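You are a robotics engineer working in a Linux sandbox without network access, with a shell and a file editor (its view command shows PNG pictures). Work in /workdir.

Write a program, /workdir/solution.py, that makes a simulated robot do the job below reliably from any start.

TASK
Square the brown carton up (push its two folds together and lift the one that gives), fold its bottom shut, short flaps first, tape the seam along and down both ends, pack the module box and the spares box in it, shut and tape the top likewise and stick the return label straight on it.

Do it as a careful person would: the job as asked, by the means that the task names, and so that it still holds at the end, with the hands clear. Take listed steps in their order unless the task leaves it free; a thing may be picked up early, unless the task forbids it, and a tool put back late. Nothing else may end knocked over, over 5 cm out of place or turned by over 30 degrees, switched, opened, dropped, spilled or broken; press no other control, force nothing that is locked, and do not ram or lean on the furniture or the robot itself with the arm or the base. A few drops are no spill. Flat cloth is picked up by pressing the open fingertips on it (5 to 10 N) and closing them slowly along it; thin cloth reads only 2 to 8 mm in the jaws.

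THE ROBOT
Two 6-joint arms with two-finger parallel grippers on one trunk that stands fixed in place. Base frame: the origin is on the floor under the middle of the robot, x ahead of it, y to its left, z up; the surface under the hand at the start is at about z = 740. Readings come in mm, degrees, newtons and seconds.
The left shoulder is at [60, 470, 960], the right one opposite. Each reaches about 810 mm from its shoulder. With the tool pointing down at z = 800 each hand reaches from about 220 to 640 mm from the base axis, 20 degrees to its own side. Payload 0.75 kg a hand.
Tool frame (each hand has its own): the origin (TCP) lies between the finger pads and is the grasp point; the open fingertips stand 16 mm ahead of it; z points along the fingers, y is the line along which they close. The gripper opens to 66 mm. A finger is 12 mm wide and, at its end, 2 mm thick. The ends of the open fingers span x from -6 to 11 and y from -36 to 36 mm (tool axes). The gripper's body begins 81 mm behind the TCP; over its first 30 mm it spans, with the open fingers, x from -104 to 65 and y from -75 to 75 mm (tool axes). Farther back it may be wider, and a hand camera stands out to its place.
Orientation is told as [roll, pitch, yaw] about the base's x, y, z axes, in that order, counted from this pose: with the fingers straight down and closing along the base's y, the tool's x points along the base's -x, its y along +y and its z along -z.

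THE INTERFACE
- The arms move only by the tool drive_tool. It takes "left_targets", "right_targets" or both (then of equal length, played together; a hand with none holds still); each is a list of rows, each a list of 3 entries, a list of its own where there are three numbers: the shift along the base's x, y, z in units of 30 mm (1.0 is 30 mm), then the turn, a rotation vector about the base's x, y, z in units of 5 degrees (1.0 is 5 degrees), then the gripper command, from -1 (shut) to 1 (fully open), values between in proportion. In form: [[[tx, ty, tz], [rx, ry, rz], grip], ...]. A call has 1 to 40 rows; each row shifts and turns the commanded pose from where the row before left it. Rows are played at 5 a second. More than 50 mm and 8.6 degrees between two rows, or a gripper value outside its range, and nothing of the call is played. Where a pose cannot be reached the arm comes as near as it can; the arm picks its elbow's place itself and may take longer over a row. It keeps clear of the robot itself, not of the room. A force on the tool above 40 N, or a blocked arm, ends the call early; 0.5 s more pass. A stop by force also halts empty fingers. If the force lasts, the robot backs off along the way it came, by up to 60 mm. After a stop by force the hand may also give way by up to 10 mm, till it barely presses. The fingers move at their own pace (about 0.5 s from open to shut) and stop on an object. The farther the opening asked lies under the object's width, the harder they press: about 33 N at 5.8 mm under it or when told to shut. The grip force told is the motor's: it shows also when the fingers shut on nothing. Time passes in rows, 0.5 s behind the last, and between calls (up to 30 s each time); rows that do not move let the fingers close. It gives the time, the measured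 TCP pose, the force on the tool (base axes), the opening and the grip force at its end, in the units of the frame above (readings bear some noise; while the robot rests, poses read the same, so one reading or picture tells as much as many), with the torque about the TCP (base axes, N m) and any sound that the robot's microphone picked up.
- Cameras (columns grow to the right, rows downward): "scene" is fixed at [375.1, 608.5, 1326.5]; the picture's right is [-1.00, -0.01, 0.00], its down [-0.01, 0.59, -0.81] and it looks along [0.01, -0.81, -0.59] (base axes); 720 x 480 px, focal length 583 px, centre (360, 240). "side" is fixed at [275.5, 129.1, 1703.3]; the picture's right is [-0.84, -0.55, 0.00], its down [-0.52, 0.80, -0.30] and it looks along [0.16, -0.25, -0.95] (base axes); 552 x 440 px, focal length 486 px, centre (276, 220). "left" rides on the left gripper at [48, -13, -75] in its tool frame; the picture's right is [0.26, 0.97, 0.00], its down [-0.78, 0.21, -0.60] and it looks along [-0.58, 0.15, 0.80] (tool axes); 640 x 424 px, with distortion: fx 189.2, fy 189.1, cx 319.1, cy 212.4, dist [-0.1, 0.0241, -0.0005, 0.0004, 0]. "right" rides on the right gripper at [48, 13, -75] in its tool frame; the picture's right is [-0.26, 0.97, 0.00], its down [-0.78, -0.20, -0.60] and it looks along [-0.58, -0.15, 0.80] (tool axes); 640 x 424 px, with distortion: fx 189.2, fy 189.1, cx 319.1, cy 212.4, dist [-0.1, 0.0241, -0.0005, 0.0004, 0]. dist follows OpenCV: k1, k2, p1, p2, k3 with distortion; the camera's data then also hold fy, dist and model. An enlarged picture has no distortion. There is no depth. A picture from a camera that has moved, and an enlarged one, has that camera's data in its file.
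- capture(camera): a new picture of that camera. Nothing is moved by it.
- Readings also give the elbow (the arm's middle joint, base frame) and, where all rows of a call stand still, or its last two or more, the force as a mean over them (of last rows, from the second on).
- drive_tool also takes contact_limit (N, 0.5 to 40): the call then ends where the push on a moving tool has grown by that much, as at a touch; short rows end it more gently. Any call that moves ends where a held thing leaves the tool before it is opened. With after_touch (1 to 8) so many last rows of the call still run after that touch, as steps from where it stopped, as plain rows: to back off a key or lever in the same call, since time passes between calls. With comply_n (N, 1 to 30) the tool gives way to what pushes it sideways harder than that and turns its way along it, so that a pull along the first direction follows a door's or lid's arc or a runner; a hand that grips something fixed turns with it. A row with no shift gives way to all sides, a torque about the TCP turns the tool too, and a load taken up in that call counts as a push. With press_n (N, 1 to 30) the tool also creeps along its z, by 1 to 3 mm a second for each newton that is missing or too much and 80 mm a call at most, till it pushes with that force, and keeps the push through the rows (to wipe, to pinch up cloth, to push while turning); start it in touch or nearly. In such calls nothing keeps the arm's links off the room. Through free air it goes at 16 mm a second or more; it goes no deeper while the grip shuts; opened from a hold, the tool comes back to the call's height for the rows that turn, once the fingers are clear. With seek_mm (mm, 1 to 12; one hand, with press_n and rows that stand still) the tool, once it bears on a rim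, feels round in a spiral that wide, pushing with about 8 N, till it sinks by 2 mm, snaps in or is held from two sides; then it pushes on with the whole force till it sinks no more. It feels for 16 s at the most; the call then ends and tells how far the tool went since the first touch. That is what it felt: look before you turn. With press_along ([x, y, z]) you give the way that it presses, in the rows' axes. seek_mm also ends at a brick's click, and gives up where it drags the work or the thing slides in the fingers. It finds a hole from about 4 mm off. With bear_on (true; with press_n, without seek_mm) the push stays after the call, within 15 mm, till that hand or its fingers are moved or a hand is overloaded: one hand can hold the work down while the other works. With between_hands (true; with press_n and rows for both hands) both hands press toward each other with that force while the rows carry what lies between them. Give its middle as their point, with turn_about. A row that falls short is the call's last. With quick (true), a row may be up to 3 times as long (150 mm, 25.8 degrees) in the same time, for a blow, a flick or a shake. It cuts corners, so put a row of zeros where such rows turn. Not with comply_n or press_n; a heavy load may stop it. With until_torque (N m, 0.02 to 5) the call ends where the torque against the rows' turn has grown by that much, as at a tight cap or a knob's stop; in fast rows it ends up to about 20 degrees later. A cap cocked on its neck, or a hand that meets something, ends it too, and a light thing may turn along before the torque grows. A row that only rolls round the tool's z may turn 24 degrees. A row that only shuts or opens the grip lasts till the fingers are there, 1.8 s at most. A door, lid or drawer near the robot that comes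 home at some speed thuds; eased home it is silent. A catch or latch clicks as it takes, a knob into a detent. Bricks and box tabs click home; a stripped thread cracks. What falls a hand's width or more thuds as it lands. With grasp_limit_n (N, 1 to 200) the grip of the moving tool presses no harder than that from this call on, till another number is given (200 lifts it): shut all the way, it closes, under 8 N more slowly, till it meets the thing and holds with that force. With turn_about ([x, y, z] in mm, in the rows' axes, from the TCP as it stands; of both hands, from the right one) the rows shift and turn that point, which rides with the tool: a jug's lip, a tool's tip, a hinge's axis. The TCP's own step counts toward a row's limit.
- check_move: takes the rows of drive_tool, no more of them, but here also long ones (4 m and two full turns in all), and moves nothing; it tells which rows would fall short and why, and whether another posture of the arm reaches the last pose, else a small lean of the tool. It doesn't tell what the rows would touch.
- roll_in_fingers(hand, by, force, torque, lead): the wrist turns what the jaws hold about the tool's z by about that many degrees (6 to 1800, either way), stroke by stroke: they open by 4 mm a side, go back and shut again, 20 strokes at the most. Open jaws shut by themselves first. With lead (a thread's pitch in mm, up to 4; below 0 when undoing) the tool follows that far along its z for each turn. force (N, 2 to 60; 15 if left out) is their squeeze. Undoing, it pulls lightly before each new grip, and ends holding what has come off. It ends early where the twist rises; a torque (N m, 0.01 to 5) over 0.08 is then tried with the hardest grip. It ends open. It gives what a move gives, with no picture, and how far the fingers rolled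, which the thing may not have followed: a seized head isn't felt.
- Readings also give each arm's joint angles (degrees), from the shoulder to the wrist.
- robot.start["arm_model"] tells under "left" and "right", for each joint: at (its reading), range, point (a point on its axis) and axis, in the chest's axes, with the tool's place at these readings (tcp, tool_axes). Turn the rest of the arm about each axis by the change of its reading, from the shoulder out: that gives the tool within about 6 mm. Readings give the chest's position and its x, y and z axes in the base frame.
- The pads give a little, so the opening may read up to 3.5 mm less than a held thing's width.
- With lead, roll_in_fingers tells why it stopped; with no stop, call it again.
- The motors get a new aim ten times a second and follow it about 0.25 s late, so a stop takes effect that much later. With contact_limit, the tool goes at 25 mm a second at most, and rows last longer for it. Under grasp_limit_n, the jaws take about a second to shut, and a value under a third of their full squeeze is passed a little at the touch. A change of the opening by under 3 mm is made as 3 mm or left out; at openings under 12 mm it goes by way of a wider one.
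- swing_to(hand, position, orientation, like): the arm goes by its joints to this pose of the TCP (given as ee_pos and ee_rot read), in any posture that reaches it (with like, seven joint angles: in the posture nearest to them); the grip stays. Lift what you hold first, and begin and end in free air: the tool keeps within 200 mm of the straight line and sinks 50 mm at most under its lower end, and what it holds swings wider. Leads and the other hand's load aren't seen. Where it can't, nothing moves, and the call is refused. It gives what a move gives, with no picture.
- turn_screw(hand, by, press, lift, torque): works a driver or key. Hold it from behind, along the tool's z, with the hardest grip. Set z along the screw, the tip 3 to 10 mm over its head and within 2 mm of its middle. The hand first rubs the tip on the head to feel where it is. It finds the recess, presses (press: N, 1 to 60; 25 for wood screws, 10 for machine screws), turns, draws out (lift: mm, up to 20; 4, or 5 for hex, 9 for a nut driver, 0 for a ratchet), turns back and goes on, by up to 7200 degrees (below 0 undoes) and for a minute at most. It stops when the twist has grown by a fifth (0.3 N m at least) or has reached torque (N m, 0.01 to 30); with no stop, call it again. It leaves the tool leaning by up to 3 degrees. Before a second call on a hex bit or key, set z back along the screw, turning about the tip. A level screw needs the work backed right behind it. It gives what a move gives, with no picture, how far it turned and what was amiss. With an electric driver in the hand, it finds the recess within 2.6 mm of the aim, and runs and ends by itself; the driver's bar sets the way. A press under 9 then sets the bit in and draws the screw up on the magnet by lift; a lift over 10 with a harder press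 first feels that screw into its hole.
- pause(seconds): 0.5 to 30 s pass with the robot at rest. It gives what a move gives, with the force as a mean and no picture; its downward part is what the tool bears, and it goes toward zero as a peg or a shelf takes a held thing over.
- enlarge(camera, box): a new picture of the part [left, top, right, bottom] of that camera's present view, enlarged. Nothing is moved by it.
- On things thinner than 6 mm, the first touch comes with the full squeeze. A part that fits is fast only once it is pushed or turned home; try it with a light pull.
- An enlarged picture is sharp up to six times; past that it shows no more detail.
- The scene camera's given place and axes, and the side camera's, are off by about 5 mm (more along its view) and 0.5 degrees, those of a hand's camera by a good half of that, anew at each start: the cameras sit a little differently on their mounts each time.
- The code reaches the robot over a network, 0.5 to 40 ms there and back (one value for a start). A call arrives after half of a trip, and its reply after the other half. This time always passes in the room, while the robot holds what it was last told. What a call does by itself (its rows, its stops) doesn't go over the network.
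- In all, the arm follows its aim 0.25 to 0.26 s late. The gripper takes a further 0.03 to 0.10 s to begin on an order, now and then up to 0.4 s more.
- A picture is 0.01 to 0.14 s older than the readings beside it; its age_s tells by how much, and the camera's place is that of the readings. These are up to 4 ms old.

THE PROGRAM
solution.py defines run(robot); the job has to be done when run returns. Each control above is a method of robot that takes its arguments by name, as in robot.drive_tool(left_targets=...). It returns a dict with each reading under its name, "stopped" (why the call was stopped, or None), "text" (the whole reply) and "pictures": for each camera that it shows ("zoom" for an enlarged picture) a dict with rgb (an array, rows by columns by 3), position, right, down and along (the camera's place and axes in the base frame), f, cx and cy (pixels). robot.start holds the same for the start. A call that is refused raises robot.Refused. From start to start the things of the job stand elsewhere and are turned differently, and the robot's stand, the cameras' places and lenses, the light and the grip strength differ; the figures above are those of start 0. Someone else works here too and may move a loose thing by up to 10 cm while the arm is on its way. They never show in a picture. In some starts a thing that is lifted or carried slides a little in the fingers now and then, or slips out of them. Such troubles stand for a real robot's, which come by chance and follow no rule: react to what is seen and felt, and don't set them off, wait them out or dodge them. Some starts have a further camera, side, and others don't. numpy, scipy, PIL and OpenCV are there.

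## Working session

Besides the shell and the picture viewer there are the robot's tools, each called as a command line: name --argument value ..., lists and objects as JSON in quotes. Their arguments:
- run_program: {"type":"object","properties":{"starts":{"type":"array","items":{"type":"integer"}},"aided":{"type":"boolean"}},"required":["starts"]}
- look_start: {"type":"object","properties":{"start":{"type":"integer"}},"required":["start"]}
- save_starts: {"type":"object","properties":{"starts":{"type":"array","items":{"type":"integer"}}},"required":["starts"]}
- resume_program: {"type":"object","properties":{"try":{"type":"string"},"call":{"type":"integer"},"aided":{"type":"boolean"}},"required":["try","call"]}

Start 0 reads:
clock: 0.0
left_ee_pos: [346.1, 64.4, 975.3]
left_ee_rot: [0.9, 0.6, -0.2]
left_contact_force: [-0.3, 1.2, 0.6]
left_moment: [0.02, 0.03, 0.05]
left_gripper_width: 66.0
left_grip_force: 0.1
left_joint angles: [54.8, 29.7, 0.0, 63.3, 0.0, 88.1, 54.5]
left_elbow: [175.7, 306.1, 1190.9]
right_ee_pos: [366.0, -200.3, 1025.1]
right_ee_rot: [-0.5, 0.6, 0.2]
right_contact_force: [-0.7, 0.4, -0.4]
right_moment: [0.01, 0.04, 0.01]
right_gripper_width: 66.0
right_grip_force: 0.2
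right_joint angles: [41.4, 10.2, 0.0, 83.7, 0.0, 87.0, 41.1]
right_elbow: [144.0, -396.0, 1245.0]
chest position: [0.1, 0.0, 960.0]
chest axes: [[1.0, 0.0, 0.0], [0.0, 1.0, 0.0], [0.0, 0.0, 1.0]]
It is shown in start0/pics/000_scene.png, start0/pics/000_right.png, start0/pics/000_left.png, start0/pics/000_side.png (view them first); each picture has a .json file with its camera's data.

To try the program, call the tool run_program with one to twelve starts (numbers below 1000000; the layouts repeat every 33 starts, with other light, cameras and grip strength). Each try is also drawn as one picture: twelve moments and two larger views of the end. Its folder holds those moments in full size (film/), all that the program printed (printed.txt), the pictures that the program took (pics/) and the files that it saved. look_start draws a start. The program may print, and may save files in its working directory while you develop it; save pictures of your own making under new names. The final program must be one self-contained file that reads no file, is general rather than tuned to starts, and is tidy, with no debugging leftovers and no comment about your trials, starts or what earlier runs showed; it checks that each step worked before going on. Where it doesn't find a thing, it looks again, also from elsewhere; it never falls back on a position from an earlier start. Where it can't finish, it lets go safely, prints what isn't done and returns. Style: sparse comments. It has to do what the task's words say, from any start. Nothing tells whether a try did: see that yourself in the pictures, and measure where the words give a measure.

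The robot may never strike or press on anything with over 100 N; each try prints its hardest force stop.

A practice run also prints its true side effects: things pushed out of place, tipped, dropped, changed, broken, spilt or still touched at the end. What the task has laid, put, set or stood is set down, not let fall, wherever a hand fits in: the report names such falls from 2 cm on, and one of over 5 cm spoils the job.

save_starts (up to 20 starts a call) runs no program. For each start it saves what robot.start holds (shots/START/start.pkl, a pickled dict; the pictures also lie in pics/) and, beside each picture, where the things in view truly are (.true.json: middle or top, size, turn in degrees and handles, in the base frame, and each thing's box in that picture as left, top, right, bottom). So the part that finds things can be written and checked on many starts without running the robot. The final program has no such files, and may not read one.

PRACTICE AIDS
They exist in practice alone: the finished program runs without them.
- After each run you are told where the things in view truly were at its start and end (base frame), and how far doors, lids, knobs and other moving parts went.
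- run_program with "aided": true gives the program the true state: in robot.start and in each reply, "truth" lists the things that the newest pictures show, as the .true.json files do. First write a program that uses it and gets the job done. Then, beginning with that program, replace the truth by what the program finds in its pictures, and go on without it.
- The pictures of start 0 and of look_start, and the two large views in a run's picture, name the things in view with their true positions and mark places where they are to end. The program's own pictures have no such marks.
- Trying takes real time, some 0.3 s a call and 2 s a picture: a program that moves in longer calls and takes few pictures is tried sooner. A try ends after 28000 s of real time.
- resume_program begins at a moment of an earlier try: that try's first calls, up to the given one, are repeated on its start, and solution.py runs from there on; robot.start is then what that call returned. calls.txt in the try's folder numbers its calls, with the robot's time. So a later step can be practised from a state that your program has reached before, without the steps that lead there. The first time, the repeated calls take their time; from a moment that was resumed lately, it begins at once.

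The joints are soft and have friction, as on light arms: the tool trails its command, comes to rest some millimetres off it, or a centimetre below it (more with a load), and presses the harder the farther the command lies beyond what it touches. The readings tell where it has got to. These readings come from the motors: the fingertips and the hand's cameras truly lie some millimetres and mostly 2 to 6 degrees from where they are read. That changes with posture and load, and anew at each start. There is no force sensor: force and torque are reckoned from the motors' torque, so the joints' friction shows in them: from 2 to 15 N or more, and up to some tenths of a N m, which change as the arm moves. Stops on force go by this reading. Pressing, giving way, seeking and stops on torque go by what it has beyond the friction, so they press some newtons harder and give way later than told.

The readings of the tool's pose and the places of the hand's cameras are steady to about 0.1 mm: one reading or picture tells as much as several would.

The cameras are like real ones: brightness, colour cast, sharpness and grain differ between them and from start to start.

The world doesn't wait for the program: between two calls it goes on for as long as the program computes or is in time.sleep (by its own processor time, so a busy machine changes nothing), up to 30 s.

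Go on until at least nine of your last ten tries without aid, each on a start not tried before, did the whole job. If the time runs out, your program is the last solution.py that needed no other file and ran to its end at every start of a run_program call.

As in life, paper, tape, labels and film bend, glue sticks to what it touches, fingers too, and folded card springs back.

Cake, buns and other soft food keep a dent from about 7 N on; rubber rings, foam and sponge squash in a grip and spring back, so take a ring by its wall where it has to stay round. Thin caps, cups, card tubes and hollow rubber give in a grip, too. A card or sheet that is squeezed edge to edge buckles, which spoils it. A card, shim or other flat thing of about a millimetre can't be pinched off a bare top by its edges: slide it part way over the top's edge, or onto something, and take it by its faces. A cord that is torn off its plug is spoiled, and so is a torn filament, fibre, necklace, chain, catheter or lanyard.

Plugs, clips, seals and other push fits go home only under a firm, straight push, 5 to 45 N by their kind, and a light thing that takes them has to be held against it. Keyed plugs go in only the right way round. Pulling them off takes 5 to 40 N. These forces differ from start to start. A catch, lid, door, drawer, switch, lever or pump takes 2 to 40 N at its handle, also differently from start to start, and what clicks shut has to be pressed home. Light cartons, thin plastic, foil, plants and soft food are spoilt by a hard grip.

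```bash
cd /workdir; ls -laR . | head -50; nproc; free -g; python3 -c "import cv2, scipy, numpy; print(cv2.__version__, scipy.__version__, numpy.__version__)"; cat start0/pics/*.json
```

```text
.:
total 16
drwxr-xr-x  4 agent agent 4096 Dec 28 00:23 .
drwxr-xr-x 22 root  root  4096 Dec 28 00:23 ..
drwxr-xr-x  2 agent agent 4096 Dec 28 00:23 pics
drwxr-xr-x  3 agent agent 4096 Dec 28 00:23 start0

./pics:
total 8
drwxr-xr-x 2 agent agent 4096 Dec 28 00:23 .
drwxr-xr-x 4 agent agent 4096 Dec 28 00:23 ..

./start0:
total 12
drwxr-xr-x 3 agent agent 4096 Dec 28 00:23 .
drwxr-xr-x 4 agent agent 4096 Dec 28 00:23 ..
drwxr-xr-x 2 agent agent 4096 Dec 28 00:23 pics

./start0/pics:
total 1708
drwxr-xr-x 2 agent agent   4096 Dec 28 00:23 .
drwxr-xr-x 3 agent agent   4096 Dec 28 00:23 ..
-rw-r--r-- 1 agent agent    271 Jan  1  1970 000_left.json
-rw-r--r-- 1 agent agent 426460 Jan  1  1970 000_left.png
-rw-r--r-- 1 agent agent    273 Jan  1  1970 000_right.json
-rw-r--r-- 1 agent agent 357606 Jan  1  1970 000_right.png
-rw-r--r-- 1 agent agent    197 Jan  1  1970 000_scene.json
-rw-r--r-- 1 agent agent 525168 Jan  1  1970 000_scene.png
-rw-r--r-- 1 agent agent    196 Jan  1  1970 000_side.json
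-rw-r--r-- 1 agent agent 402726 Jan  1  1970 000_side.png
2
               total        used        free      shared  buff/cache   available
Mem:               3           0           3           0           0           3
Swap:              0           0           0
4.12.0 1.16.1 2.3.5
{"position": [298.6, 50.5, 1050.5], "right": [-0.2518, 0.9676, 0.0168], "down": [0.7825, 0.1934, 0.5918], "along": [0.5693, 0.1622, -0.8059], "f": 189.2, "cx": 319.1, "cy": 212.4, "fy": 189.1, "dist": [-0.1, 0.0241, -0.0005, 0.0004, 0], "model": "radial", "age_s": 0.039}{"position": [318.4, -186.9, 1100.1], "right": [0.2525, 0.9675, -0.0123], "down": [0.7831, -0.1968, 0.59], "along": [0.5684, -0.1587, -0.8073], "f": 189.2, "cx": 319.1, "cy": 212.4, "fy": 189.1, "dist": [-0.1, 0.0241, -0.0005, 0.0004, 0], "model": "radial", "age_s": 0.044}{"position": [375.1, 608.5, 1326.5], "right": [-0.9999, -0.0106, 0.0], "down": [-0.0062, 0.5895, -0.8077], "along": [0.0086, -0.8077, -0.5895], "f": 582.9, "cx": 360.0, "cy": 240.0, "age_s": 0.082}{"position": [275.5, 129.1, 1703.3], "right": [-0.836, -0.5487, 0.0], "down": [-0.5233, 0.7974, -0.3004], "along": [0.1648, -0.2512, -0.9538], "f": 486.1, "cx": 276.0, "cy": 220.0, "age_s": 0.058}
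```

View /workdir/start0/pics/000_scene.png

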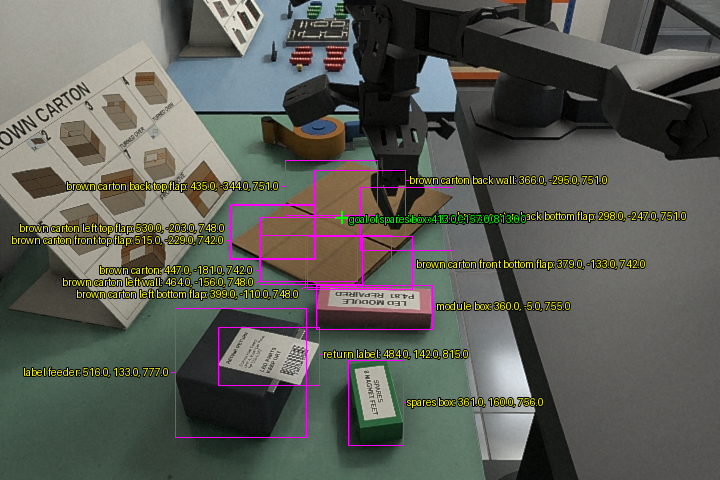

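View /workdir/start0/pics/000_side.png

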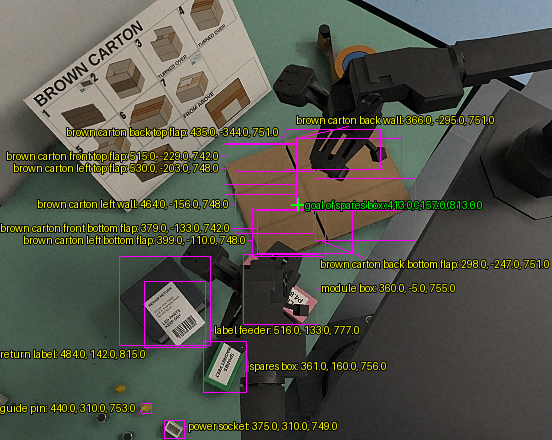

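View /workdir/start0/pics/000_left.png

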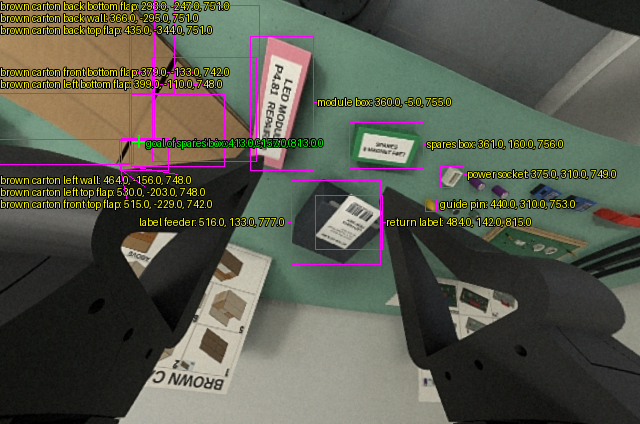

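View /workdir/start0/pics/000_right.png

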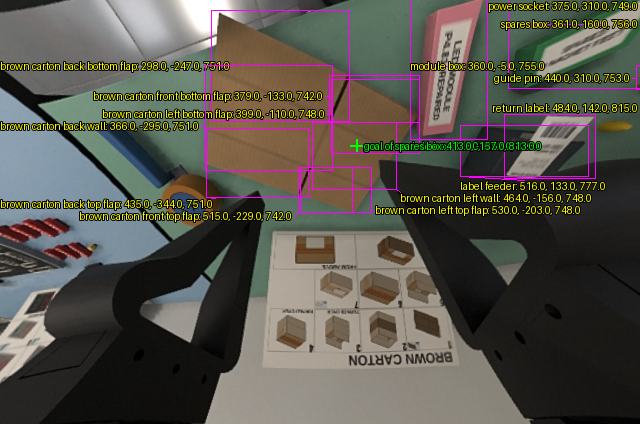

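save_starts --starts '[0,1,2,3,4,5,6,7,8,9,10,11,12,13,14,15,16,17,18,19]'

```text
shots/0: start.pkl, pics/000_scene.true.json, pics/000_right.true.json, pics/000_left.true.json, pics/000_side.true.json
shots/1: start.pkl, pics/000_scene.true.json, pics/000_right.true.json, pics/000_left.true.json, pics/000_side.true.json
shots/2: start.pkl, pics/000_scene.true.json, pics/000_right.true.json, pics/000_left.true.json, pics/000_side.true.json
shots/3: start.pkl, pics/000_scene.true.json, pics/000_right.true.json, pics/000_left.true.json, pics/000_side.true.json
shots/4: start.pkl, pics/000_scene.true.json, pics/000_right.true.json, pics/000_left.true.json, pics/000_side.true.json
shots/5: start.pkl, pics/000_scene.true.json, pics/000_right.true.json, pics/000_left.true.json, pics/000_side.true.json
shots/6: start.pkl, pics/000_scene.true.json, pics/000_right.true.json, pics/000_left.true.json, pics/000_side.true.json
shots/7: start.pkl, pics/000_scene.true.json, pics/000_right.true.json, pics/000_left.true.json, pics/000_side.true.json
shots/8: start.pkl, pics/000_scene.true.json, pics/000_right.true.json, pics/000_left.true.json, pics/000_side.true.json
shots/9: start.pkl, pics/000_scene.true.json, pics/000_right.true.json, pics/000_left.true.json, pics/000_side.true.json
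shots/10: start.pkl, pics/000_scene.true.json, pics/000_right.true.json, pics/000_left.true.json, pics/000_side.true.json
shots/11: start.pkl, pics/000_scene.true.json, pics/000_right.true.json, pics/000_left.true.json, pics/000_side.true.json
shots/12: start.pkl, pics/000_scene.true.json, pics/000_right.true.json, pics/000_left.true.json, pics/000_side.true.json
shots/13: start.pkl, pics/000_scene.true.json, pics/000_right.true.json, pics/000_left.true.json, pics/000_side.true.json
shots/14: start.pkl, pics/000_scene.true.json, pics/000_right.true.json, pics/000_left.true.json, pics/000_side.true.json
shots/15: start.pkl, pics/000_scene.true.json, pics/000_right.true.json, pics/000_left.true.json, pics/000_side.true.json
shots/16: start.pkl, pics/000_scene.true.json, pics/000_right.true.json, pics/000_left.true.json, pics/000_side.true.json
shots/17: start.pkl, pics/000_scene.true.json, pics/000_right.true.json, pics/000_left.true.json, pics/000_side.true.json
shots/18: start.pkl, pics/000_scene.true.json, pics/000_right.true.json, pics/000_left.true.json, pics/000_side.true.json
shots/19: start.pkl, pics/000_scene.true.json, pics/000_right.true.json, pics/000_left.true.json, pics/000_side.true.json
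```

save_starts --starts '[20,21,22,23,24,25,26,27,28,29,30,31,32,33,34,35,36,37,38,39]'

```text
shots/20: start.pkl, pics/000_scene.true.json, pics/000_right.true.json, pics/000_left.true.json, pics/000_side.true.json
shots/21: start.pkl, pics/000_scene.true.json, pics/000_right.true.json, pics/000_left.true.json, pics/000_side.true.json
shots/22: start.pkl, pics/000_scene.true.json, pics/000_right.true.json, pics/000_left.true.json, pics/000_side.true.json
shots/23: start.pkl, pics/000_scene.true.json, pics/000_right.true.json, pics/000_left.true.json, pics/000_side.true.json
shots/24: start.pkl, pics/000_scene.true.json, pics/000_right.true.json, pics/000_left.true.json, pics/000_side.true.json
shots/25: start.pkl, pics/000_scene.true.json, pics/000_right.true.json, pics/000_left.true.json, pics/000_side.true.json
shots/26: start.pkl, pics/000_scene.true.json, pics/000_right.true.json, pics/000_left.true.json, pics/000_side.true.json
shots/27: start.pkl, pics/000_scene.true.json, pics/000_right.true.json, pics/000_left.true.json, pics/000_side.true.json
shots/28: start.pkl, pics/000_scene.true.json, pics/000_right.true.json, pics/000_left.true.json, pics/000_side.true.json
shots/29: start.pkl, pics/000_scene.true.json, pics/000_right.true.json, pics/000_left.true.json, pics/000_side.true.json
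shots/30: start.pkl, pics/000_scene.true.json, pics/000_right.true.json, pics/000_left.true.json, pics/000_side.true.json
shots/31: start.pkl, pics/000_scene.true.json, pics/000_right.true.json, pics/000_left.true.json, pics/000_side.true.json
shots/32: start.pkl, pics/000_scene.true.json, pics/000_right.true.json, pics/000_left.true.json, pics/000_side.true.json
shots/33: start.pkl, pics/000_scene.true.json, pics/000_right.true.json, pics/000_left.true.json, pics/000_side.true.json
shots/34: start.pkl, pics/000_scene.true.json, pics/000_right.true.json, pics/000_left.true.json, pics/000_side.true.json
shots/35: start.pkl, pics/000_scene.true.json, pics/000_right.true.json, pics/000_left.true.json, pics/000_side.true.json
shots/36: start.pkl, pics/000_scene.true.json, pics/000_right.true.json, pics/000_left.true.json, pics/000_side.true.json
shots/37: start.pkl, pics/000_scene.true.json, pics/000_right.true.json, pics/000_left.true.json, pics/000_side.true.json
shots/38: start.pkl, pics/000_scene.true.json, pics/000_right.true.json, pics/000_left.true.json, pics/000_side.true.json
shots/39: start.pkl, pics/000_scene.true.json, pics/000_right.true.json, pics/000_left.true.json, pics/000_side.true.json
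```

```bash
cd /workdir; ls shots/0 shots/0/pics; cat shots/0/pics/000_scene.true.json; echo; cat shots/0/pics/000_side.true.json | head -c 300; python3 -c "
import pickle
d=pickle.load(open('shots/0/start.pkl','rb'))
for k,v in d.items():
    if k=='pictures':
        for c,p in v.items(): print(c,{a:(b.shape if a=='rgb' else b) for a,b in p.items()})
    else: print(k,':',v)
"
```

```text
shots/0:
pics
start.pkl

shots/0/pics:
000_left.json
000_left.png
000_left.true.json
000_right.json
000_right.png
000_right.true.json
000_scene.json
000_scene.png
000_scene.true.json
000_side.json
000_side.png
000_side.true.json
{"time_s": 0.0, "things": [{"name": "brown carton", "centre": [447.0, -181.0, 742.0], "size": [200.0, 96.0, 4.0], "yaw": -125.0, "tilt": 0, "foot_top_z": [740.0, 743.0], "box": [259, 235, 362, 284]}, {"name": "module box", "centre": [360.0, -5.0, 755.0], "size": [160.0, 52.0, 30.0], "yaw": -3.0, "tilt": 0, "foot_top_z": [740.0, 770.0], "box": [316, 285, 432, 329]}, {"name": "brown carton inside", "top": [413.0, -157.0, 813.0], "size": [188.0, 128.0], "yaw": -125.0}, {"name": "spares box", "centre": [361.0, 160.0, 756.0], "size": [95.0, 50.0, 32.0], "yaw": 100.0, "tilt": 0, "foot_top_z": [740.0, 772.0], "box": [348, 360, 403, 445]}, {"name": "return label", "centre": [484.0, 142.0, 815.0], "size": [64.0, 100.0, 0.0], "yaw": -106.0, "tilt": 0, "foot_top_z": [814.0, 816.0], "box": [218, 327, 319, 385]}, {"name": "label feeder", "centre": [516.0, 133.0, 777.0], "size": [120.0, 118.0, 75.0], "yaw": -106.0, "tilt": 0, "foot_top_z": [740.0, 815.0], "box": [175, 308, 306, 437]}, {"name": "brown carton back bottom flap", "centre": [298.0, -247.0, 751.0], "handles": [[257.0, -257.0, 751.0]], "moves": "turns", "axis": [-0.58, -0.82, 0.0], "pivot": [327.0, -267.0, 751.0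], "now": 0.0, "shut_open": [90.0, 0.0], "box": [360, 187, 453, 250]}, {"name": "brown carton left bottom flap", "centre": [399.0, -110.0, 748.0], "handles": [[364.0, -113.0, 749.0]], "moves": "turns", "axis": [-0.58, -0.82, 0.03], "pivot": [428.0, -131.0, 748.0], "now": 0.0, "shut_open": [90.0, 0.0], "box": [305, 235, 391, 287]}, {"name": "brown carton front bottom flap", "centre": [379.0, -133.0, 742.0], "handles": [[375.0, -90.0, 742.0]], "moves": "turns", "axis": [0.58, 0.82, 0.0], "pivot": [408.0, -153.0, 742.0], "now": 0.0, "shut_open": [90.0, 0.0], "box": [307, 236, 412, 289]}, {"name": "brown carton back wall", "centre": [366.0, -295.0, 751.0], "moves": "turns", "axis": [-0.82, 0.58, 0.0], "pivot": [308.0, -377.0, 749.0], "now": 178.0, "shut_open": [90.0, 0.0], "box": [314, 170, 405, 236]}, {"name": "brown carton left wall", "centre": [464.0, -156.0, 748.0], "moves": "turns", "axis": [-0.82, 0.58, 0.0], "pivot": [424.0, -214.0, 749.0], "now": 2.0, "shut_open": [90.0, 0.0], "box": [260, 217, 357, 281]}, {"name": "brown carton back top flap", "centre": [435.0, -344.0, 751.0], "handles": [[457.0, -359.0, 751.0]], "moves": "turns", "axis": [0.58, 0.82, 0.0], "pivot": [405.0, -323.0, 751.0], "now": 0.0, "shut_open": [90.0, 0.0], "box": [285, 160, 377, 215]}, {"name": "brown carton left top flap", "centre": [530.0, -203.0, 748.0], "handles": [[552.0, -218.0, 748.0]], "moves": "turns", "axis": [0.58, 0.82, -0.03], "pivot": [501.0, -182.0, 748.0], "now": 0.0, "shut_open": [90.0, 0.0], "box": [231, 204, 315, 258]}, {"name": "brown carton front top flap", "centre": [515.0, -229.0, 742.0], "handles": [[538.0, -245.0, 742.0]], "moves": "turns", "axis": [-0.58, -0.82, 0.0], "pivot": [486.0, -209.0, 742.0], "now": 0.0, "shut_open": [90.0, 0.0], "box": [230, 205, 314, 259]}, {"name":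 "power socket", "centre": [375.0, 310.0, 749.0], "size": [28.0, 16.0, 18.0], "yaw": 3.0, "tilt": 0, "foot_top_z": [740.0, 758.0]}, {"name": "guide pin", "centre": [440.0, 310.0, 753.0], "size": [15.0, 15.0, 26.0], "yaw": -87.0, "tilt": 0, "foot_top_z": [740.0, 766.0]}]}
{"time_s": 0.0, "things": [{"name": "brown carton", "centre": [447.0, -181.0, 742.0], "size": [200.0, 96.0, 4.0], "yaw": -125.0, "tilt": 0, "foot_top_z": [740.0, 743.0]}, {"name": "module box", "centre": [360.0, -5.0, 755.0], "size": [160.0, 52.0, 30.0], "yaw": -3.0, "tilt": 0, "foot_top_z": [740.0,stopped : None
text : clock: 0.0
left_ee_pos: [346.1, 64.4, 975.3]
left_ee_rot: [0.9, 0.6, -0.2]
left_contact_force: [-0.3, 1.2, 0.6]
left_moment: [0.02, 0.03, 0.05]
left_gripper_width: 66.0
left_grip_force: 0.1
left_joint angles: [54.8, 29.7, 0.0, 63.3, 0.0, 88.1, 54.5]
left_elbow: [175.7, 306.1, 1190.9]
right_ee_pos: [366.0, -200.3, 1025.1]
right_ee_rot: [-0.5, 0.6, 0.2]
right_contact_force: [-0.7, 0.4, -0.4]
right_moment: [0.01, 0.04, 0.01]
right_gripper_width: 66.0
right_grip_force: 0.2
right_joint angles: [41.4, 10.2, 0.0, 83.7, 0.0, 87.0, 41.1]
right_elbow: [144.0, -396.0, 1245.0]
chest position: [0.1, 0.0, 960.0]
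chest axes: [[1.0, 0.0, 0.0], [0.0, 1.0, 0.0], [0.0, 0.0, 1.0]]
clock : 0.0
left_ee_pos : [346.1, 64.4, 975.3]
left_ee_rot : [0.9, 0.6, -0.2]
left_contact_force : [-0.3, 1.2, 0.6]
left_moment : [0.02, 0.03, 0.05]
left_gripper_width : 66.0
left_grip_force : 0.1
left_joint angles : [54.8, 29.7, 0.0, 63.3, 0.0, 88.1, 54.5]
left_elbow : [175.7, 306.1, 1190.9]
right_ee_pos : [366.0, -200.3, 1025.1]
right_ee_rot : [-0.5, 0.6, 0.2]
right_contact_force : [-0.7, 0.4, -0.4]
right_moment : [0.01, 0.04, 0.01]
right_gripper_width : 66.0
right_grip_force : 0.2
right_joint angles : [41.4, 10.2, 0.0, 83.7, 0.0, 87.0, 41.1]
right_elbow : [144.0, -396.0, 1245.0]
chest position : [0.1, 0.0, 960.0]
chest axes : [[1.0, 0.0, 0.0], [0.0, 1.0, 0.0], [0.0, 0.0, 1.0]]
scene {'position': array([ 375.1,  608.5, 1326.5]), 'right': array([-0.9999, -0.0106,  0.    ]), 'down': array([-0.0062,  0.5895, -0.8077]), 'along': array([ 0.0086, -0.8077, -0.5895]), 'f': 582.9, 'cx': 360.0, 'cy': 240.0, 'age_s': 0.082, 'rgb': (480, 720, 3)}
right {'position': array([ 318.4, -186.9, 1100.1]), 'right': array([ 0.2525,  0.9675, -0.0123]), 'down': array([ 0.7831, -0.1968,  0.59  ]), 'along': array([ 0.5684, -0.1587, -0.8073]), 'f': 189.2, 'cx': 319.1, 'cy': 212.4, 'fy': 189.1, 'dist': array([-0.1   ,  0.0241, -0.0005,  0.0004,  0.    ]), 'model': 'radial', 'age_s': 0.044, 'rgb': (424, 640, 3)}
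left {'position': array([ 298.6,   50.5, 1050.5]), 'right': array([-0.2518,  0.9676,  0.0168]), 'down': array([0.7825, 0.1934, 0.5918]), 'along': array([ 0.5693,  0.1622, -0.8059]), 'f': 189.2, 'cx': 319.1, 'cy': 212.4, 'fy': 189.1, 'dist': array([-0.1   ,  0.0241, -0.0005,  0.0004,  0.    ]), 'model': 'radial', 'age_s': 0.039, 'rgb': (424, 640, 3)}
side {'position': array([ 275.5,  129.1, 1703.3]), 'right': array([-0.836 , -0.5487,  0.    ]), 'down': array([-0.5233,  0.7974, -0.3004]), 'along': array([ 0.1648, -0.2512, -0.9538]), 'f': 486.1, 'cx': 276.0, 'cy': 220.0, 'age_s': 0.058, 'rgb': (440, 552, 3)}
arm_model : {'left': {'at': [54.8, 29.73, 0.0, 63.29, 0.02, 88.05, 54.51], 'range': [[-175.0, 175.0], [-104.0, 70.0], [0.0, 0.0], [2.0, 178.0], [-175.0, 175.0], [-105.0, 126.0], [-175.0, 175.0]], 'point': [[60.0, 470.0, -48.0], [60.0, 470.0, 0.0], [60.0, 470.0, 0.0], [175.6, 306.2, 231.0], [290.7, 143.0, 220.4], [348.2, 61.3, 215.1], [347.1, 62.9, 110.4]], 'axis': [[0.0, 0.0, -1.0], [0.8172, 0.5764, 0.0], [0.0, 0.0, 0.0], [0.8172, 0.5764, 0.0], [-0.5756, 0.816, 0.0528], [0.8172, 0.5764, -0.0003], [0.0111, -0.0152, 0.9998]], 'slides': [False, False, False, False, False, False, False], 'tcp': [346.1, 64.4, 15.4], 'tool_axes': [[-0.9999, 0.0041, 0.0104], [0.0043, 0.9999, 0.0152], [-0.0103, 0.0152, -0.9998]]}, 'right': {'at': [41.37, 10.17, 0.0, 83.67, 0.05, 87.04, 41.1], 'range': [[-175.0, 175.0], [-104.0, 70.0], [0.0, 0.0], [2.0, 178.0], [-175.0, 175.0], [-105.0, 126.0], [-175.0, 175.0]], 'point': [[60.0, -470.0, -48.0], [60.0, -470.0, 0.0], [60.0, -470.0, 0.0], [143.7, -396.2, 284.8], [293.5, -264.3, 271.4], [368.4, -198.4, 264.7], [367.1, -199.4, 159.9]], 'axis': [[0.0, 0.0, 1.0], [-0.661, 0.7504, 0.0], [0.0, 0.0, 0.0], [-0.661, 0.7504, 0.0], [0.7487, 0.6595, -0.067], [-0.6609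, 0.7505, 0.0008], [-0.012, -0.0095, -0.9999]], 'slides': [False, False, False, False, False, False, False], 'tcp': [366.0, -200.3, 65.0], 'tool_axes': [[-0.9999, -0.0038, 0.0113], [-0.0039, 0.9999, -0.0094], [-0.0112, -0.0095, -0.9999]]}}
```

```bash
cd /workdir; cat > /tmp/a.py <<'E'
import json,glob,pickle
for s in range(40):
    T={}
    for f in glob.glob(f'shots/{s}/pics/*.true.json'):
        for t in json.load(open(f))['things']: T[t['name']]=t
    d=pickle.load(open(f'shots/{s}/start.pkl','rb'))
    out=f'{s:2d} '
    for n in ['brown carton','brown carton inside','module box','spares box','return label','label feeder']:
        t=T.get(n)
        if t: out+=f"| {n[:5]} {[int(x) for x in t.get('centre',t.get('top'))]} {[int(x) for x in t['size']]} {t['yaw']:.0f} "
    print(out)
    print('     ',[ (n,T[n].get('centre'),T[n].get('size'),T[n].get('yaw')) for n in T if not n.startswith('brown') and n not in ('module box','spares box','return label','label feeder')][:3], list(d['pictures']), d['pictures']['scene']['position'], d['pictures']['scene']['f'], d['left_ee_pos'], d['right_ee_pos'], d['chest position'])
E
python3 /tmp/a.py
python3 - <<'E'
from PIL import Image
ims=[Image.open(f'/workdir/shots/{s}/pics/000_scene.png') for s in range(12)]
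W=Image.new('RGB',(720*3,480*4))
for i,im in enumerate(ims): W.paste(im,(i%3*720,i//3*480))
W.save('/tmp/m.png')
ims=[Image.open(f'/workdir/shots/{s}/pics/000_side.png') for s in range(12)]
W=Image.new('RGB',(552*4,440*3))
for i,im in enumerate(ims): W.paste(im,(i%4*552,i//4*440))
W.save('/tmp/m2.png')
E
```

```text
 0 | brown [447, -181, 742] [200, 96, 4] -125 | brown [413, -157, 813] [188, 128] -125 | modul [360, -5, 755] [160, 52, 30] -3 | spare [361, 160, 756] [95, 50, 32] 100 | retur [484, 142, 815] [64, 100, 0] -106 | label [516, 133, 777] [120, 118, 75] -106 
      [('power socket', [375.0, 310.0, 749.0], [28.0, 16.0, 18.0], 3.0), ('guide pin', [440.0, 310.0, 753.0], [15.0, 15.0, 26.0], -87.0)] ['scene', 'right', 'left', 'side'] [ 375.1  608.5 1326.5] 582.9 [346.1, 64.4, 975.3] [366.0, -200.3, 1025.1] [0.1, 0.0, 960.0]
 1 | brown [426, -99, 742] [200, 96, 4] -57 | brown [390, -122, 813] [188, 128] -57 | modul [409, 139, 755] [160, 52, 30] -25 | spare [367, 277, 756] [95, 50, 32] 149 | retur [566, 150, 815] [64, 100, 0] -96 | label [598, 147, 777] [120, 118, 75] -96 
      [('power socket', [425.0, 410.0, 749.0], [28.0, 16.0, 18.0], 3.0)] ['scene', 'right', 'left', 'side'] [  45.4 -961.2 1645.9] 659.4 [330.1, 123.0, 993.9] [317.7, -154.0, 1066.5] [0.2, 0.0, 960.1]
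 2 | brown [378, -168, 742] [200, 96, 4] -40 | brown [351, -201, 813] [188, 128] -40 | modul [423, 44, 755] [160, 52, 30] 16 | spare [375, 216, 756] [95, 50, 32] -129 | retur [575, 125, 815] [64, 100, 0] -97 | label [608, 121, 777] [120, 118, 75] -97 
      [('power socket', [375.0, 360.0, 749.0], [28.0, 16.0, 18.0], 3.0), ('guide pin', [440.0, 360.0, 753.0], [15.0, 15.0, 26.0], -87.0)] ['scene', 'right', 'left', 'side'] [ 100.7  381.2 1575. ] 659.4 [393.4, 137.2, 975.5] [373.2, -185.2, 1014.0] [0.1, 0.0, 960.0]
 3 | brown [384, -143, 742] [200, 96, 4] -80 | brown [342, -151, 813] [188, 128] -80 | modul [240, 130, 755] [160, 52, 30] -74 | spare [359, 167, 756] [95, 50, 32] -24 | retur [470, 93, 815] [64, 100, 0] -104 | label [502, 85, 777] [120, 118, 75] -104 
      [('power socket', [325.0, 360.0, 749.0], [28.0, 16.0, 18.0], 3.0), ('guide pin', [390.0, 360.0, 753.0], [15.0, 15.0, 26.0], -87.0)] ['scene', 'right', 'left', 'side'] [   2.7  333.8 1621.6] 490.9 [342.3, 81.3, 992.9] [310.8, -167.7, 1055.2] [0.1, -0.2, 960.0]
 4 | brown [301, -203, 742] [200, 96, 4] -77 | brown [260, -213, 813] [188, 128] -77 | modul [337, 5, 755] [160, 52, 30] 178 | spare [446, 172, 756] [95, 50, 32] 170 | retur [508, 25, 815] [64, 100, 0] -86 | label [541, 27, 777] [120, 118, 75] -86 
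      [('blue tape gun', [501.0, -562.0, 769.0], [307.0, 125.0, 58.0], 4.0), ('guide pin', [390.0, 310.0, 753.0], [15.0, 15.0, 26.0], -87.0), ('power socket', [325.0, 310.0, 749.0], [28.0, 16.0, 18.0], 3.0)] ['scene', 'right', 'left', 'side'] [-397.8  801.9 1980.1] 659.4 [345.6, 63.3, 971.5] [397.1, -361.0, 991.6] [-0.0, -0.1, 960.1]
 5 | brown [431, -69, 813] [188, 128] -110 | modul [408, 91, 755] [160, 52, 30] -5 | spare [391, 203, 756] [95, 50, 32] 108 | retur [579, 130, 815] [64, 100, 0] -62 | label [608, 146, 777] [120, 118, 75] -62 
      [('power socket', [425.0, 410.0, 749.0], [28.0, 16.0, 18.0], 3.0), ('guide pin', [490.0, 410.0, 753.0], [15.0, 15.0, 26.0], -87.0), ('capacitor', [420.0, 465.0, 753.0], [16.0, 16.0, 26.0], -95.0)] ['scene', 'right', 'left', 'side'] [-415.2  620.2 1515.4] 659.4 [322.3, 142.9, 994.1] [272.2, -96.1, 1054.2] [0.1, 0.1, 960.0]
 6 | brown [412, -171, 742] [200, 96, 4] -133 | brown [382, -142, 813] [188, 128] -133 | modul [279, 4, 755] [160, 52, 30] 14 | spare [323, 116, 756] [95, 50, 32] 84 | retur [462, 28, 815] [64, 100, 0] -81 | label [494, 33, 777] [120, 118, 75] -81 
      [('leaflet', [695.0, -242.0, 873.0], [420.0, 193.0, 265.0], -89.0)] ['scene', 'right', 'left', 'side'] [ 190.7 -838.9 1383.3] 659.4 [334.8, 110.0, 985.0] [461.1, -267.6, 971.9] [0.1, 0.1, 960.0]
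 7 | brown [479, -138, 813] [188, 128] -107 | modul [420, 45, 755] [160, 52, 30] 0 | spare [351, 172, 756] [95, 50, 32] 121 | retur [583, 100, 815] [64, 100, 0] -90 
      [('power socket', [425.0, 360.0, 749.0], [28.0, 16.0, 18.0], 3.0)] ['scene', 'right', 'left', 'side'] [ 291.6 -685.  1505.8] 555.9 [265.4, 115.5, 1068.0] [325.0, -135.0, 1013.7] [0.1, 0.0, 959.8]
 8 | brown [463, -96, 742] [200, 96, 4] -76 | brown [422, -106, 813] [188, 128] -76 | modul [403, 92, 755] [160, 52, 30] -2 | spare [447, 308, 756] [95, 50, 32] -97 | retur [637, 142, 815] [64, 100, 0] -61 
      [] ['scene', 'right', 'left', 'side'] [ 282.7  658.6 1459.6] 542.5 [315.5, 159.0, 1055.9] [381.6, -167.1, 988.1] [0.1, 0.0, 959.9]
 9 | brown [459, -80, 813] [188, 128] -98 | modul [478, 174, 755] [160, 52, 30] 91 | spare [302, 105, 756] [95, 50, 32] -154 | retur [566, 118, 815] [64, 100, 0] -102 | label [598, 111, 777] [120, 118, 75] -102 
      [('power socket', [375.0, 360.0, 749.0], [28.0, 16.0, 18.0], 3.0), ('guide pin', [440.0, 360.0, 753.0], [15.0, 15.0, 26.0], -87.0)] ['scene', 'right', 'left', 'side'] [ -11.6 -729.1 1809.8] 659.4 [331.4, 122.7, 1040.8] [334.3, -112.1, 1042.0] [-0.0, 0.0, 960.1]
10 | brown [488, -130, 813] [188, 128] -90 | modul [389, 60, 755] [160, 52, 30] -99 | spare [479, 214, 756] [95, 50, 32] 39 | retur [633, 100, 815] [64, 100, 0] -90 
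      [('power socket', [475.0, 360.0, 749.0], [28.0, 16.0, 18.0], 3.0), ('capacitor', [470.0, 415.0, 753.0], [16.0, 16.0, 26.0], -95.0)] ['scene', 'right', 'left', 'side'] [ 195.9 -795.9 1892. ] 659.4 [319.6, 149.2, 1021.4] [366.9, -197.6, 972.3] [-0.2, -0.0, 960.0]
11 | brown [365, -53, 742] [200, 96, 4] -112 | brown [326, -37, 813] [188, 128] -112 | modul [317, 171, 755] [160, 52, 30] -43 | spare [333, 354, 756] [95, 50, 32] -7 | retur [472, 250, 815] [64, 100, 0] -82 | label [505, 255, 777] [120, 118, 75] -82 
      [('power socket', [325.0, 460.0, 749.0], [28.0, 16.0, 18.0], 3.0), ('guide pin', [390.0, 460.0, 753.0], [15.0, 15.0, 26.0], -87.0)] ['scene', 'right', 'left', 'side'] [ 758.3 -397.6 1527.9] 485.6 [326.5, 260.2, 1076.3] [350.3, -37.6, 1018.3] [0.3, 0.1, 960.0]
12 | brown [480, -192, 742] [200, 96, 4] -111 | brown [440, -177, 813] [188, 128] -111 | modul [377, -24, 755] [160, 52, 30] 10 | spare [367, 94, 756] [95, 50, 32] -113 | retur [546, 42, 815] [64, 100, 0] -96 | label [579, 39, 777] [120, 118, 75] -96 
      [] ['scene', 'right', 'left', 'side'] [ 251.7 -791.7 1466.8] 586.8 [339.4, 95.7, 977.3] [396.5, -229.0, 1007.4] [-0.2, 0.1, 960.1]
13 | brown [341, -153, 742] [200, 96, 4] -52 | brown [308, -179, 813] [188, 128] -52 | modul [291, 62, 755] [160, 52, 30] 133 | spare [351, 232, 756] [95, 50, 32] -97 | retur [503, 104, 815] [64, 100, 0] -78 | label [535, 111, 777] [120, 118, 75] -78 
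      [('power socket', [325.0, 360.0, 749.0], [28.0, 16.0, 18.0], 3.0), ('guide pin', [390.0, 360.0, 753.0], [15.0, 15.0, 26.0], -87.0)] ['scene', 'right', 'left', 'side'] [ 127.9 -712.9 1477.9] 574.9 [336.7, 104.8, 1036.4] [309.5, -170.3, 1073.2] [0.0, 0.0, 960.0]
14 | brown [497, -85, 742] [200, 96, 4] -97 | brown [455, -80, 813] [188, 128] -97 | modul [405, 75, 755] [160, 52, 30] -4 | spare [330, 221, 756] [95, 50, 32] 124 | retur [472, 193, 815] [64, 100, 0] -95 
      [] ['scene', 'right', 'left', 'side'] [ 381.5 -759.4 1415.4] 569.1 [267.4, 110.3, 1064.4] [338.1, -97.7, 988.5] [-0.0, 0.1, 959.8]
15 | brown [319, -3, 742] [200, 96, 4] -101 | brown [278, 5, 813] [188, 128] -101 | modul [344, 173, 755] [160, 52, 30] 1 | spare [273, 297, 756] [95, 50, 32] 134 | retur [503, 219, 815] [64, 100, 0] -114 
      [('guide pin', [450.0, 460.0, 753.0], [15.0, 15.0, 26.0], -95.0), ('power socket', [325.0, 460.0, 749.0], [28.0, 16.0, 18.0], 3.0)] ['scene', 'right', 'left', 'side'] [-297.5 -724.8 1650.6] 659.4 [419.3, 389.1, 1046.6] [350.4, -36.7, 1029.2] [-0.0, 0.1, 960.1]
16 | brown [432, -74, 742] [200, 96, 4] -66 | brown [393, -91, 813] [188, 128] -66 | modul [306, 104, 755] [160, 52, 30] -5 | spare [341, 197, 756] [95, 50, 32] 5 | retur [470, 124, 815] [64, 100, 0] -86 | label [503, 126, 777] [120, 118, 75] -86 
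      [('blue tape gun', [435.0, -404.0, 769.0], [307.0, 125.0, 58.0], 6.0)] ['scene', 'right', 'left', 'side'] [  61.7 -766.5 1895.2] 659.4 [319.3, 150.9, 1036.4] [338.3, -97.1, 978.3] [-0.0, 0.1, 959.9]
17 | brown [433, 13, 742] [200, 96, 4] -86 | brown [391, 11, 813] [188, 128] -86 | modul [448, 164, 755] [160, 52, 30] -178 | spare [479, 275, 756] [95, 50, 32] -153 | retur [582, 251, 815] [64, 100, 0] -87 
      [('power socket', [375.0, 510.0, 749.0], [28.0, 16.0, 18.0], 3.0)] ['scene', 'right', 'left', 'side'] [ 290.6 -472.1 1558.9] 514.2 [365.0, 319.7, 1057.3] [286.5, -26.2, 948.1] [-0.0, 0.0, 960.2]
18 | brown [281, -21, 742] [200, 96, 4] -75 | brown [240, -32, 813] [188, 128] -75 | modul [514, 71, 755] [160, 52, 30] -102 | spare [283, 253, 756] [95, 50, 32] 134 | retur [413, 285, 815] [64, 100, 0] -74 | label [445, 294, 777] [120, 118, 75] -74 
      [('guide pin', [450.0, 510.0, 753.0], [15.0, 15.0, 26.0], -95.0)] ['scene', 'right', 'left', 'side'] [ 155.6 -645.4 1401.8] 562.1 [414.7, 296.1, 1035.5] [286.8, -33.9, 1075.7] [-0.2, 0.2, 959.9]
19 | brown [467, -160, 813] [188, 128] -124 | modul [387, 79, 755] [160, 52, 30] -2 | spare [358, 225, 756] [95, 50, 32] -39 | retur [524, 49, 815] [64, 100, 0] -85 | label [557, 52, 777] [120, 118, 75] -85 
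      [('power socket', [375.0, 360.0, 749.0], [28.0, 16.0, 18.0], 3.0)] ['scene', 'right', 'left', 'side'] [  58.5  921.8 1507.8] 659.4 [332.6, 116.6, 1008.6] [381.5, -167.6, 979.7] [0.1, -0.1, 960.0]
20 | brown [402, -32, 742] [200, 96, 4] -115 | brown [364, -14, 813] [188, 128] -115 | modul [347, 155, 755] [160, 52, 30] -180 | spare [354, 368, 756] [95, 50, 32] 65 | retur [487, 223, 815] [64, 100, 0] -104 | label [518, 215, 777] [120, 118, 75] -104 
      [('guide pin', [390.0, 460.0, 753.0], [15.0, 15.0, 26.0], -87.0), ('power socket', [325.0, 460.0, 749.0], [28.0, 16.0, 18.0], 3.0)] ['scene', 'right', 'left', 'side'] [ 667.1 -478.1 1519.7] 481.3 [357.2, 215.9, 989.0] [350.5, -28.1, 985.6] [-0.0, -0.0, 960.0]
21 | brown [523, -113, 742] [200, 96, 4] -110 | brown [484, -98, 813] [188, 128] -110 | modul [356, 95, 755] [160, 52, 30] -20 | spare [437, 275, 756] [95, 50, 32] 75 | retur [541, 191, 815] [64, 100, 0] -102 | label [574, 184, 777] [120, 118, 75] -102 
      [('power socket', [375.0, 410.0, 749.0], [28.0, 16.0, 18.0], 3.0)] ['scene', 'right', 'left', 'side'] [ 117.3  888.3 1703.3] 659.4 [318.0, 153.2, 1067.0] [331.1, -121.6, 1038.0] [-0.1, 0.0, 960.1]
22 | brown [388, -74, 742] [200, 96, 4] -103 | brown [347, -64, 813] [188, 128] -103 | modul [344, 84, 755] [160, 52, 30] 176 | spare [330, 173, 756] [95, 50, 32] -158 | retur [488, 211, 815] [64, 100, 0] -102 | label [520, 204, 777] [120, 118, 75] -102 
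      [('guide pin', [450.0, 410.0, 753.0], [15.0, 15.0, 26.0], -95.0), ('power socket', [325.0, 410.0, 749.0], [28.0, 16.0, 18.0], 3.0)] ['scene', 'right', 'left', 'side'] [ 350.2 -980.  1584.9] 659.4 [383.6, 230.7, 985.3] [331.0, -121.0, 1020.9] [0.1, -0.1, 960.1]
23 | brown [368, -159, 742] [200, 96, 4] -66 | brown [330, -176, 813] [188, 128] -66 | modul [355, 99, 755] [160, 52, 30] 65 | spare [473, 168, 756] [95, 50, 32] 117 | retur [550, 26, 815] [64, 100, 0] -123 
      [] ['scene', 'right', 'left', 'side'] [ 248.7 -792.1 1419.2] 551.9 [334.2, 112.1, 984.0] [399.1, -194.2, 980.7] [-0.1, -0.0, 959.9]
24 | brown [337, -168, 742] [200, 96, 4] -77 | brown [296, -178, 813] [188, 128] -77 | modul [318, 34, 755] [160, 52, 30] -7 | spare [308, 138, 756] [95, 50, 32] -103 | retur [446, 153, 815] [64, 100, 0] -93 | label [479, 152, 777] [120, 118, 75] -93 
      [('blue tape gun', [432.0, -463.0, 769.0], [307.0, 125.0, 58.0], -3.0)] ['scene', 'right', 'left', 'side'] [ -98.2  486.8 1821.6] 659.4 [342.1, 83.3, 1008.7] [445.8, -282.7, 995.0] [0.1, -0.2, 960.0]
25 | brown [320, 15, 742] [200, 96, 4] -103 | brown [279, 25, 813] [188, 128] -103 | modul [320, 196, 755] [160, 52, 30] -2 | spare [300, 300, 756] [95, 50, 32] -22 | retur [462, 329, 815] [64, 100, 0] -106 | label [494, 320, 777] [120, 118, 75] -106 
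      [('power socket', [325.0, 510.0, 749.0], [28.0, 16.0, 18.0], 3.0), ('guide pin', [390.0, 510.0, 753.0], [15.0, 15.0, 26.0], -87.0)] ['scene', 'right', 'left', 'side'] [   2.8  513.4 1563.3] 653.1 [336.4, 409.1, 1006.3] [287.9, 0.4, 948.0] [-0.0, 0.0, 960.1]
26 | brown [537, -128, 742] [200, 96, 4] -123 | brown [502, -105, 813] [188, 128] -123 | modul [358, 41, 755] [160, 52, 30] -117 | spare [475, 100, 756] [95, 50, 32] -109 | retur [589, 100, 815] [64, 100, 0] -88 
      [('power socket', [425.0, 310.0, 749.0], [28.0, 16.0, 18.0], 3.0)] ['scene', 'right', 'left', 'side'] [ 128.7 -756.7 1407.6] 659.4 [321.7, 145.7, 998.7] [365.1, -201.6, 973.4] [0.1, 0.1, 959.9]
27 | brown [441, -144, 742] [200, 96, 4] -88 | brown [399, -145, 813] [188, 128] -88 | modul [327, 28, 755] [160, 52, 30] 8 | spare [320, 146, 756] [95, 50, 32] 29 | retur [486, 153, 815] [64, 100, 0] -98 | label [518, 149, 777] [120, 118, 75] -98 
      [('power socket', [325.0, 360.0, 749.0], [28.0, 16.0, 18.0], 3.0), ('guide pin', [450.0, 360.0, 753.0], [15.0, 15.0, 26.0], -95.0), ('capacitor', [320.0, 415.0, 753.0], [16.0, 16.0, 26.0], -95.0)] ['scene', 'right', 'left', 'side'] [   84.9 -1004.6  1669.5] 659.4 [324.2, 139.7, 1033.0] [262.6, -120.9, 1070.2] [-0.2, -0.0, 959.9]
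28 | brown [359, -160, 742] [200, 96, 4] -90 | brown [317, -160, 813] [188, 128] -90 | modul [288, 29, 755] [160, 52, 30] 1 | spare [296, 159, 756] [95, 50, 32] -97 | retur [446, 105, 815] [64, 100, 0] -68 | label [477, 117, 777] [120, 118, 75] -68 
      [('power socket', [325.0, 310.0, 749.0], [28.0, 16.0, 18.0], 3.0), ('guide pin', [390.0, 310.0, 753.0], [15.0, 15.0, 26.0], -87.0)] ['scene', 'right', 'left', 'side'] [ 184.2 -731.7 1407.4] 584.7 [333.8, 113.7, 1016.2] [352.2, -224.3, 1053.7] [0.1, 0.2, 960.0]
29 | brown [380, -180, 742] [200, 96, 4] -90 | brown [338, -180, 813] [188, 128] -90 | modul [320, -5, 755] [160, 52, 30] 0 | spare [328, 150, 756] [95, 50, 32] 167 | retur [483, 50, 815] [64, 100, 0] -90 | label [516, 50, 777] [120, 118, 75] -90 
      [] ['scene', 'right', 'left', 'side'] [-148.6  601.5 1762.3] 659.4 [348.8, 48.7, 1015.6] [381.8, -311.4, 1067.3] [-0.0, -0.1, 960.1]
30 | brown [378, -121, 742] [200, 96, 4] -83 | brown [336, -126, 813] [188, 128] -83 | modul [338, 84, 755] [160, 52, 30] 156 | spare [326, 211, 756] [95, 50, 32] -77 | retur [562, 155, 815] [64, 100, 0] -88 | label [595, 156, 777] [120, 118, 75] -88 
      [('power socket', [375.0, 410.0, 749.0], [28.0, 16.0, 18.0], 3.0), ('guide pin', [440.0, 410.0, 753.0], [15.0, 15.0, 26.0], -87.0)] ['scene', 'right', 'left', 'side'] [ 153.1  936.7 1559.3] 659.4 [319.6, 150.4, 1024.9] [321.1, -146.2, 1018.0] [0.2, -0.0, 960.0]
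31 | brown [486, -153, 742] [200, 96, 4] -113 | brown [447, -137, 813] [188, 128] -113 | modul [463, 73, 755] [160, 52, 30] 143 | spare [481, 255, 756] [95, 50, 32] 93 | retur [610, 60, 815] [64, 100, 0] -78 
      [] ['scene', 'right', 'left', 'side'] [ 261.7 -691.  1526.5] 582.4 [275.7, 86.3, 1069.2] [319.2, -151.7, 1058.6] [-0.1, 0.1, 959.9]
32 | brown [508, -159, 742] [200, 96, 4] -87 | brown [466, -161, 813] [188, 128] -87 | modul [328, -115, 755] [160, 52, 30] 99 | spare [350, 109, 756] [95, 50, 32] 145 | retur [525, 88, 815] [64, 100, 0] -96 | label [558, 85, 777] [120, 118, 75] -96 
      [('blue tape gun', [469.0, -479.0, 769.0], [307.0, 125.0, 58.0], 15.0)] ['scene', 'right', 'left', 'side'] [ 253.4 -803.8 1406. ] 578.1 [345.8, 64.7, 981.2] [404.6, -248.2, 975.5] [0.1, -0.0, 960.1]
33 | brown [447, -181, 742] [200, 96, 4] -125 | brown [413, -157, 813] [188, 128] -125 | modul [360, -5, 755] [160, 52, 30] -3 | spare [361, 160, 756] [95, 50, 32] 100 | retur [484, 142, 815] [64, 100, 0] -106 | label [516, 133, 777] [120, 118, 75] -106 
      [('power socket', [375.0, 310.0, 749.0], [28.0, 16.0, 18.0], 3.0), ('guide pin', [440.0, 310.0, 753.0], [15.0, 15.0, 26.0], -87.0)] ['scene', 'right', 'left', 'side'] [ 691.2 -735.4 1392.1] 476.6 [390.1, 146.2, 978.3] [388.5, -258.2, 995.9] [0.1, -0.1, 959.9]
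34 | brown [426, -99, 742] [200, 96, 4] -57 | brown [391, -122, 813] [188, 128] -57 | modul [409, 139, 755] [160, 52, 30] -25 | spare [367, 277, 756] [95, 50, 32] 149 | retur [566, 150, 815] [64, 100, 0] -96 | label [598, 147, 777] [120, 118, 75] -96 
      [('power socket', [425.0, 410.0, 749.0], [28.0, 16.0, 18.0], 3.0), ('guide pin', [490.0, 410.0, 753.0], [15.0, 15.0, 26.0], -87.0)] ['scene', 'right', 'left', 'side'] [ 310.4 -687.6 1504.8] 541.8 [378.8, 173.6, 972.2] [320.6, -146.7, 1038.8] [0.2, -0.1, 960.0]
35 | brown [378, -168, 742] [200, 96, 4] -40 | brown [351, -201, 813] [188, 128] -40 | modul [423, 44, 755] [160, 52, 30] 16 | spare [375, 216, 756] [95, 50, 32] -129 | retur [575, 125, 815] [64, 100, 0] -97 | label [608, 121, 777] [120, 118, 75] -97 
      [('power socket', [375.0, 360.0, 749.0], [28.0, 16.0, 18.0], 3.0), ('guide pin', [440.0, 360.0, 753.0], [15.0, 15.0, 26.0], -87.0)] ['scene', 'right', 'left', 'side'] [ 243.  -555.8 1600.4] 530.1 [341.6, 87.0, 987.8] [364.5, -201.7, 999.5] [-0.1, 0.1, 960.0]
36 | brown [384, -143, 742] [200, 96, 4] -80 | brown [342, -151, 813] [188, 128] -80 | modul [240, 130, 755] [160, 52, 30] -74 | spare [359, 167, 756] [95, 50, 32] -24 | retur [470, 93, 815] [64, 100, 0] -104 | label [502, 85, 777] [120, 118, 75] -104 
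      [] ['scene', 'right', 'left', 'side'] [  46.3 -817.2 1337.1] 596.2 [331.0, 120.5, 983.2] [378.9, -173.8, 990.9] [0.1, 0.2, 960.0]
37 | brown [301, -203, 742] [200, 96, 4] -77 | brown [260, -213, 813] [188, 128] -77 | modul [337, 5, 755] [160, 52, 30] 178 | spare [446, 172, 756] [95, 50, 32] 170 | retur [508, 25, 815] [64, 100, 0] -86 | label [541, 27, 777] [120, 118, 75] -86 
      [('blue tape gun', [501.0, -562.0, 769.0], [307.0, 125.0, 58.0], 4.0), ('guide pin', [390.0, 310.0, 753.0], [15.0, 15.0, 26.0], -87.0)] ['scene', 'right', 'left', 'side'] [ -56.9  457.5 1877.9] 659.4 [343.6, 76.7, 1014.4] [378.9, -343.1, 978.2] [-0.1, -0.3, 959.9]
38 | brown [431, -69, 813] [188, 128] -110 | modul [408, 91, 755] [160, 52, 30] -5 | spare [391, 203, 756] [95, 50, 32] 108 | retur [579, 130, 815] [64, 100, 0] -62 
      [('blue tape gun', [494.0, -410.0, 769.0], [307.0, 125.0, 58.0], 10.0)] ['scene', 'right', 'left', 'side'] [ 248.2 -812.5 1396.4] 650.4 [358.5, 213.5, 1051.4] [387.6, -151.7, 972.6] [0.0, 0.0, 960.1]
39 | brown [382, -142, 813] [188, 128] -133 | modul [279, 4, 755] [160, 52, 30] 14 | spare [323, 116, 756] [95, 50, 32] 84 | retur [462, 28, 815] [64, 100, 0] -81 | label [494, 33, 777] [120, 118, 75] -81 
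      [('leaflet', [695.0, -242.0, 873.0], [420.0, 193.0, 265.0], -89.0)] ['scene', 'right', 'left', 'side'] [  56.3  310.3 1607.9] 605.0 [348.6, 48.6, 992.7] [413.3, -262.7, 998.9] [-0.1, 0.1, 960.0]
```

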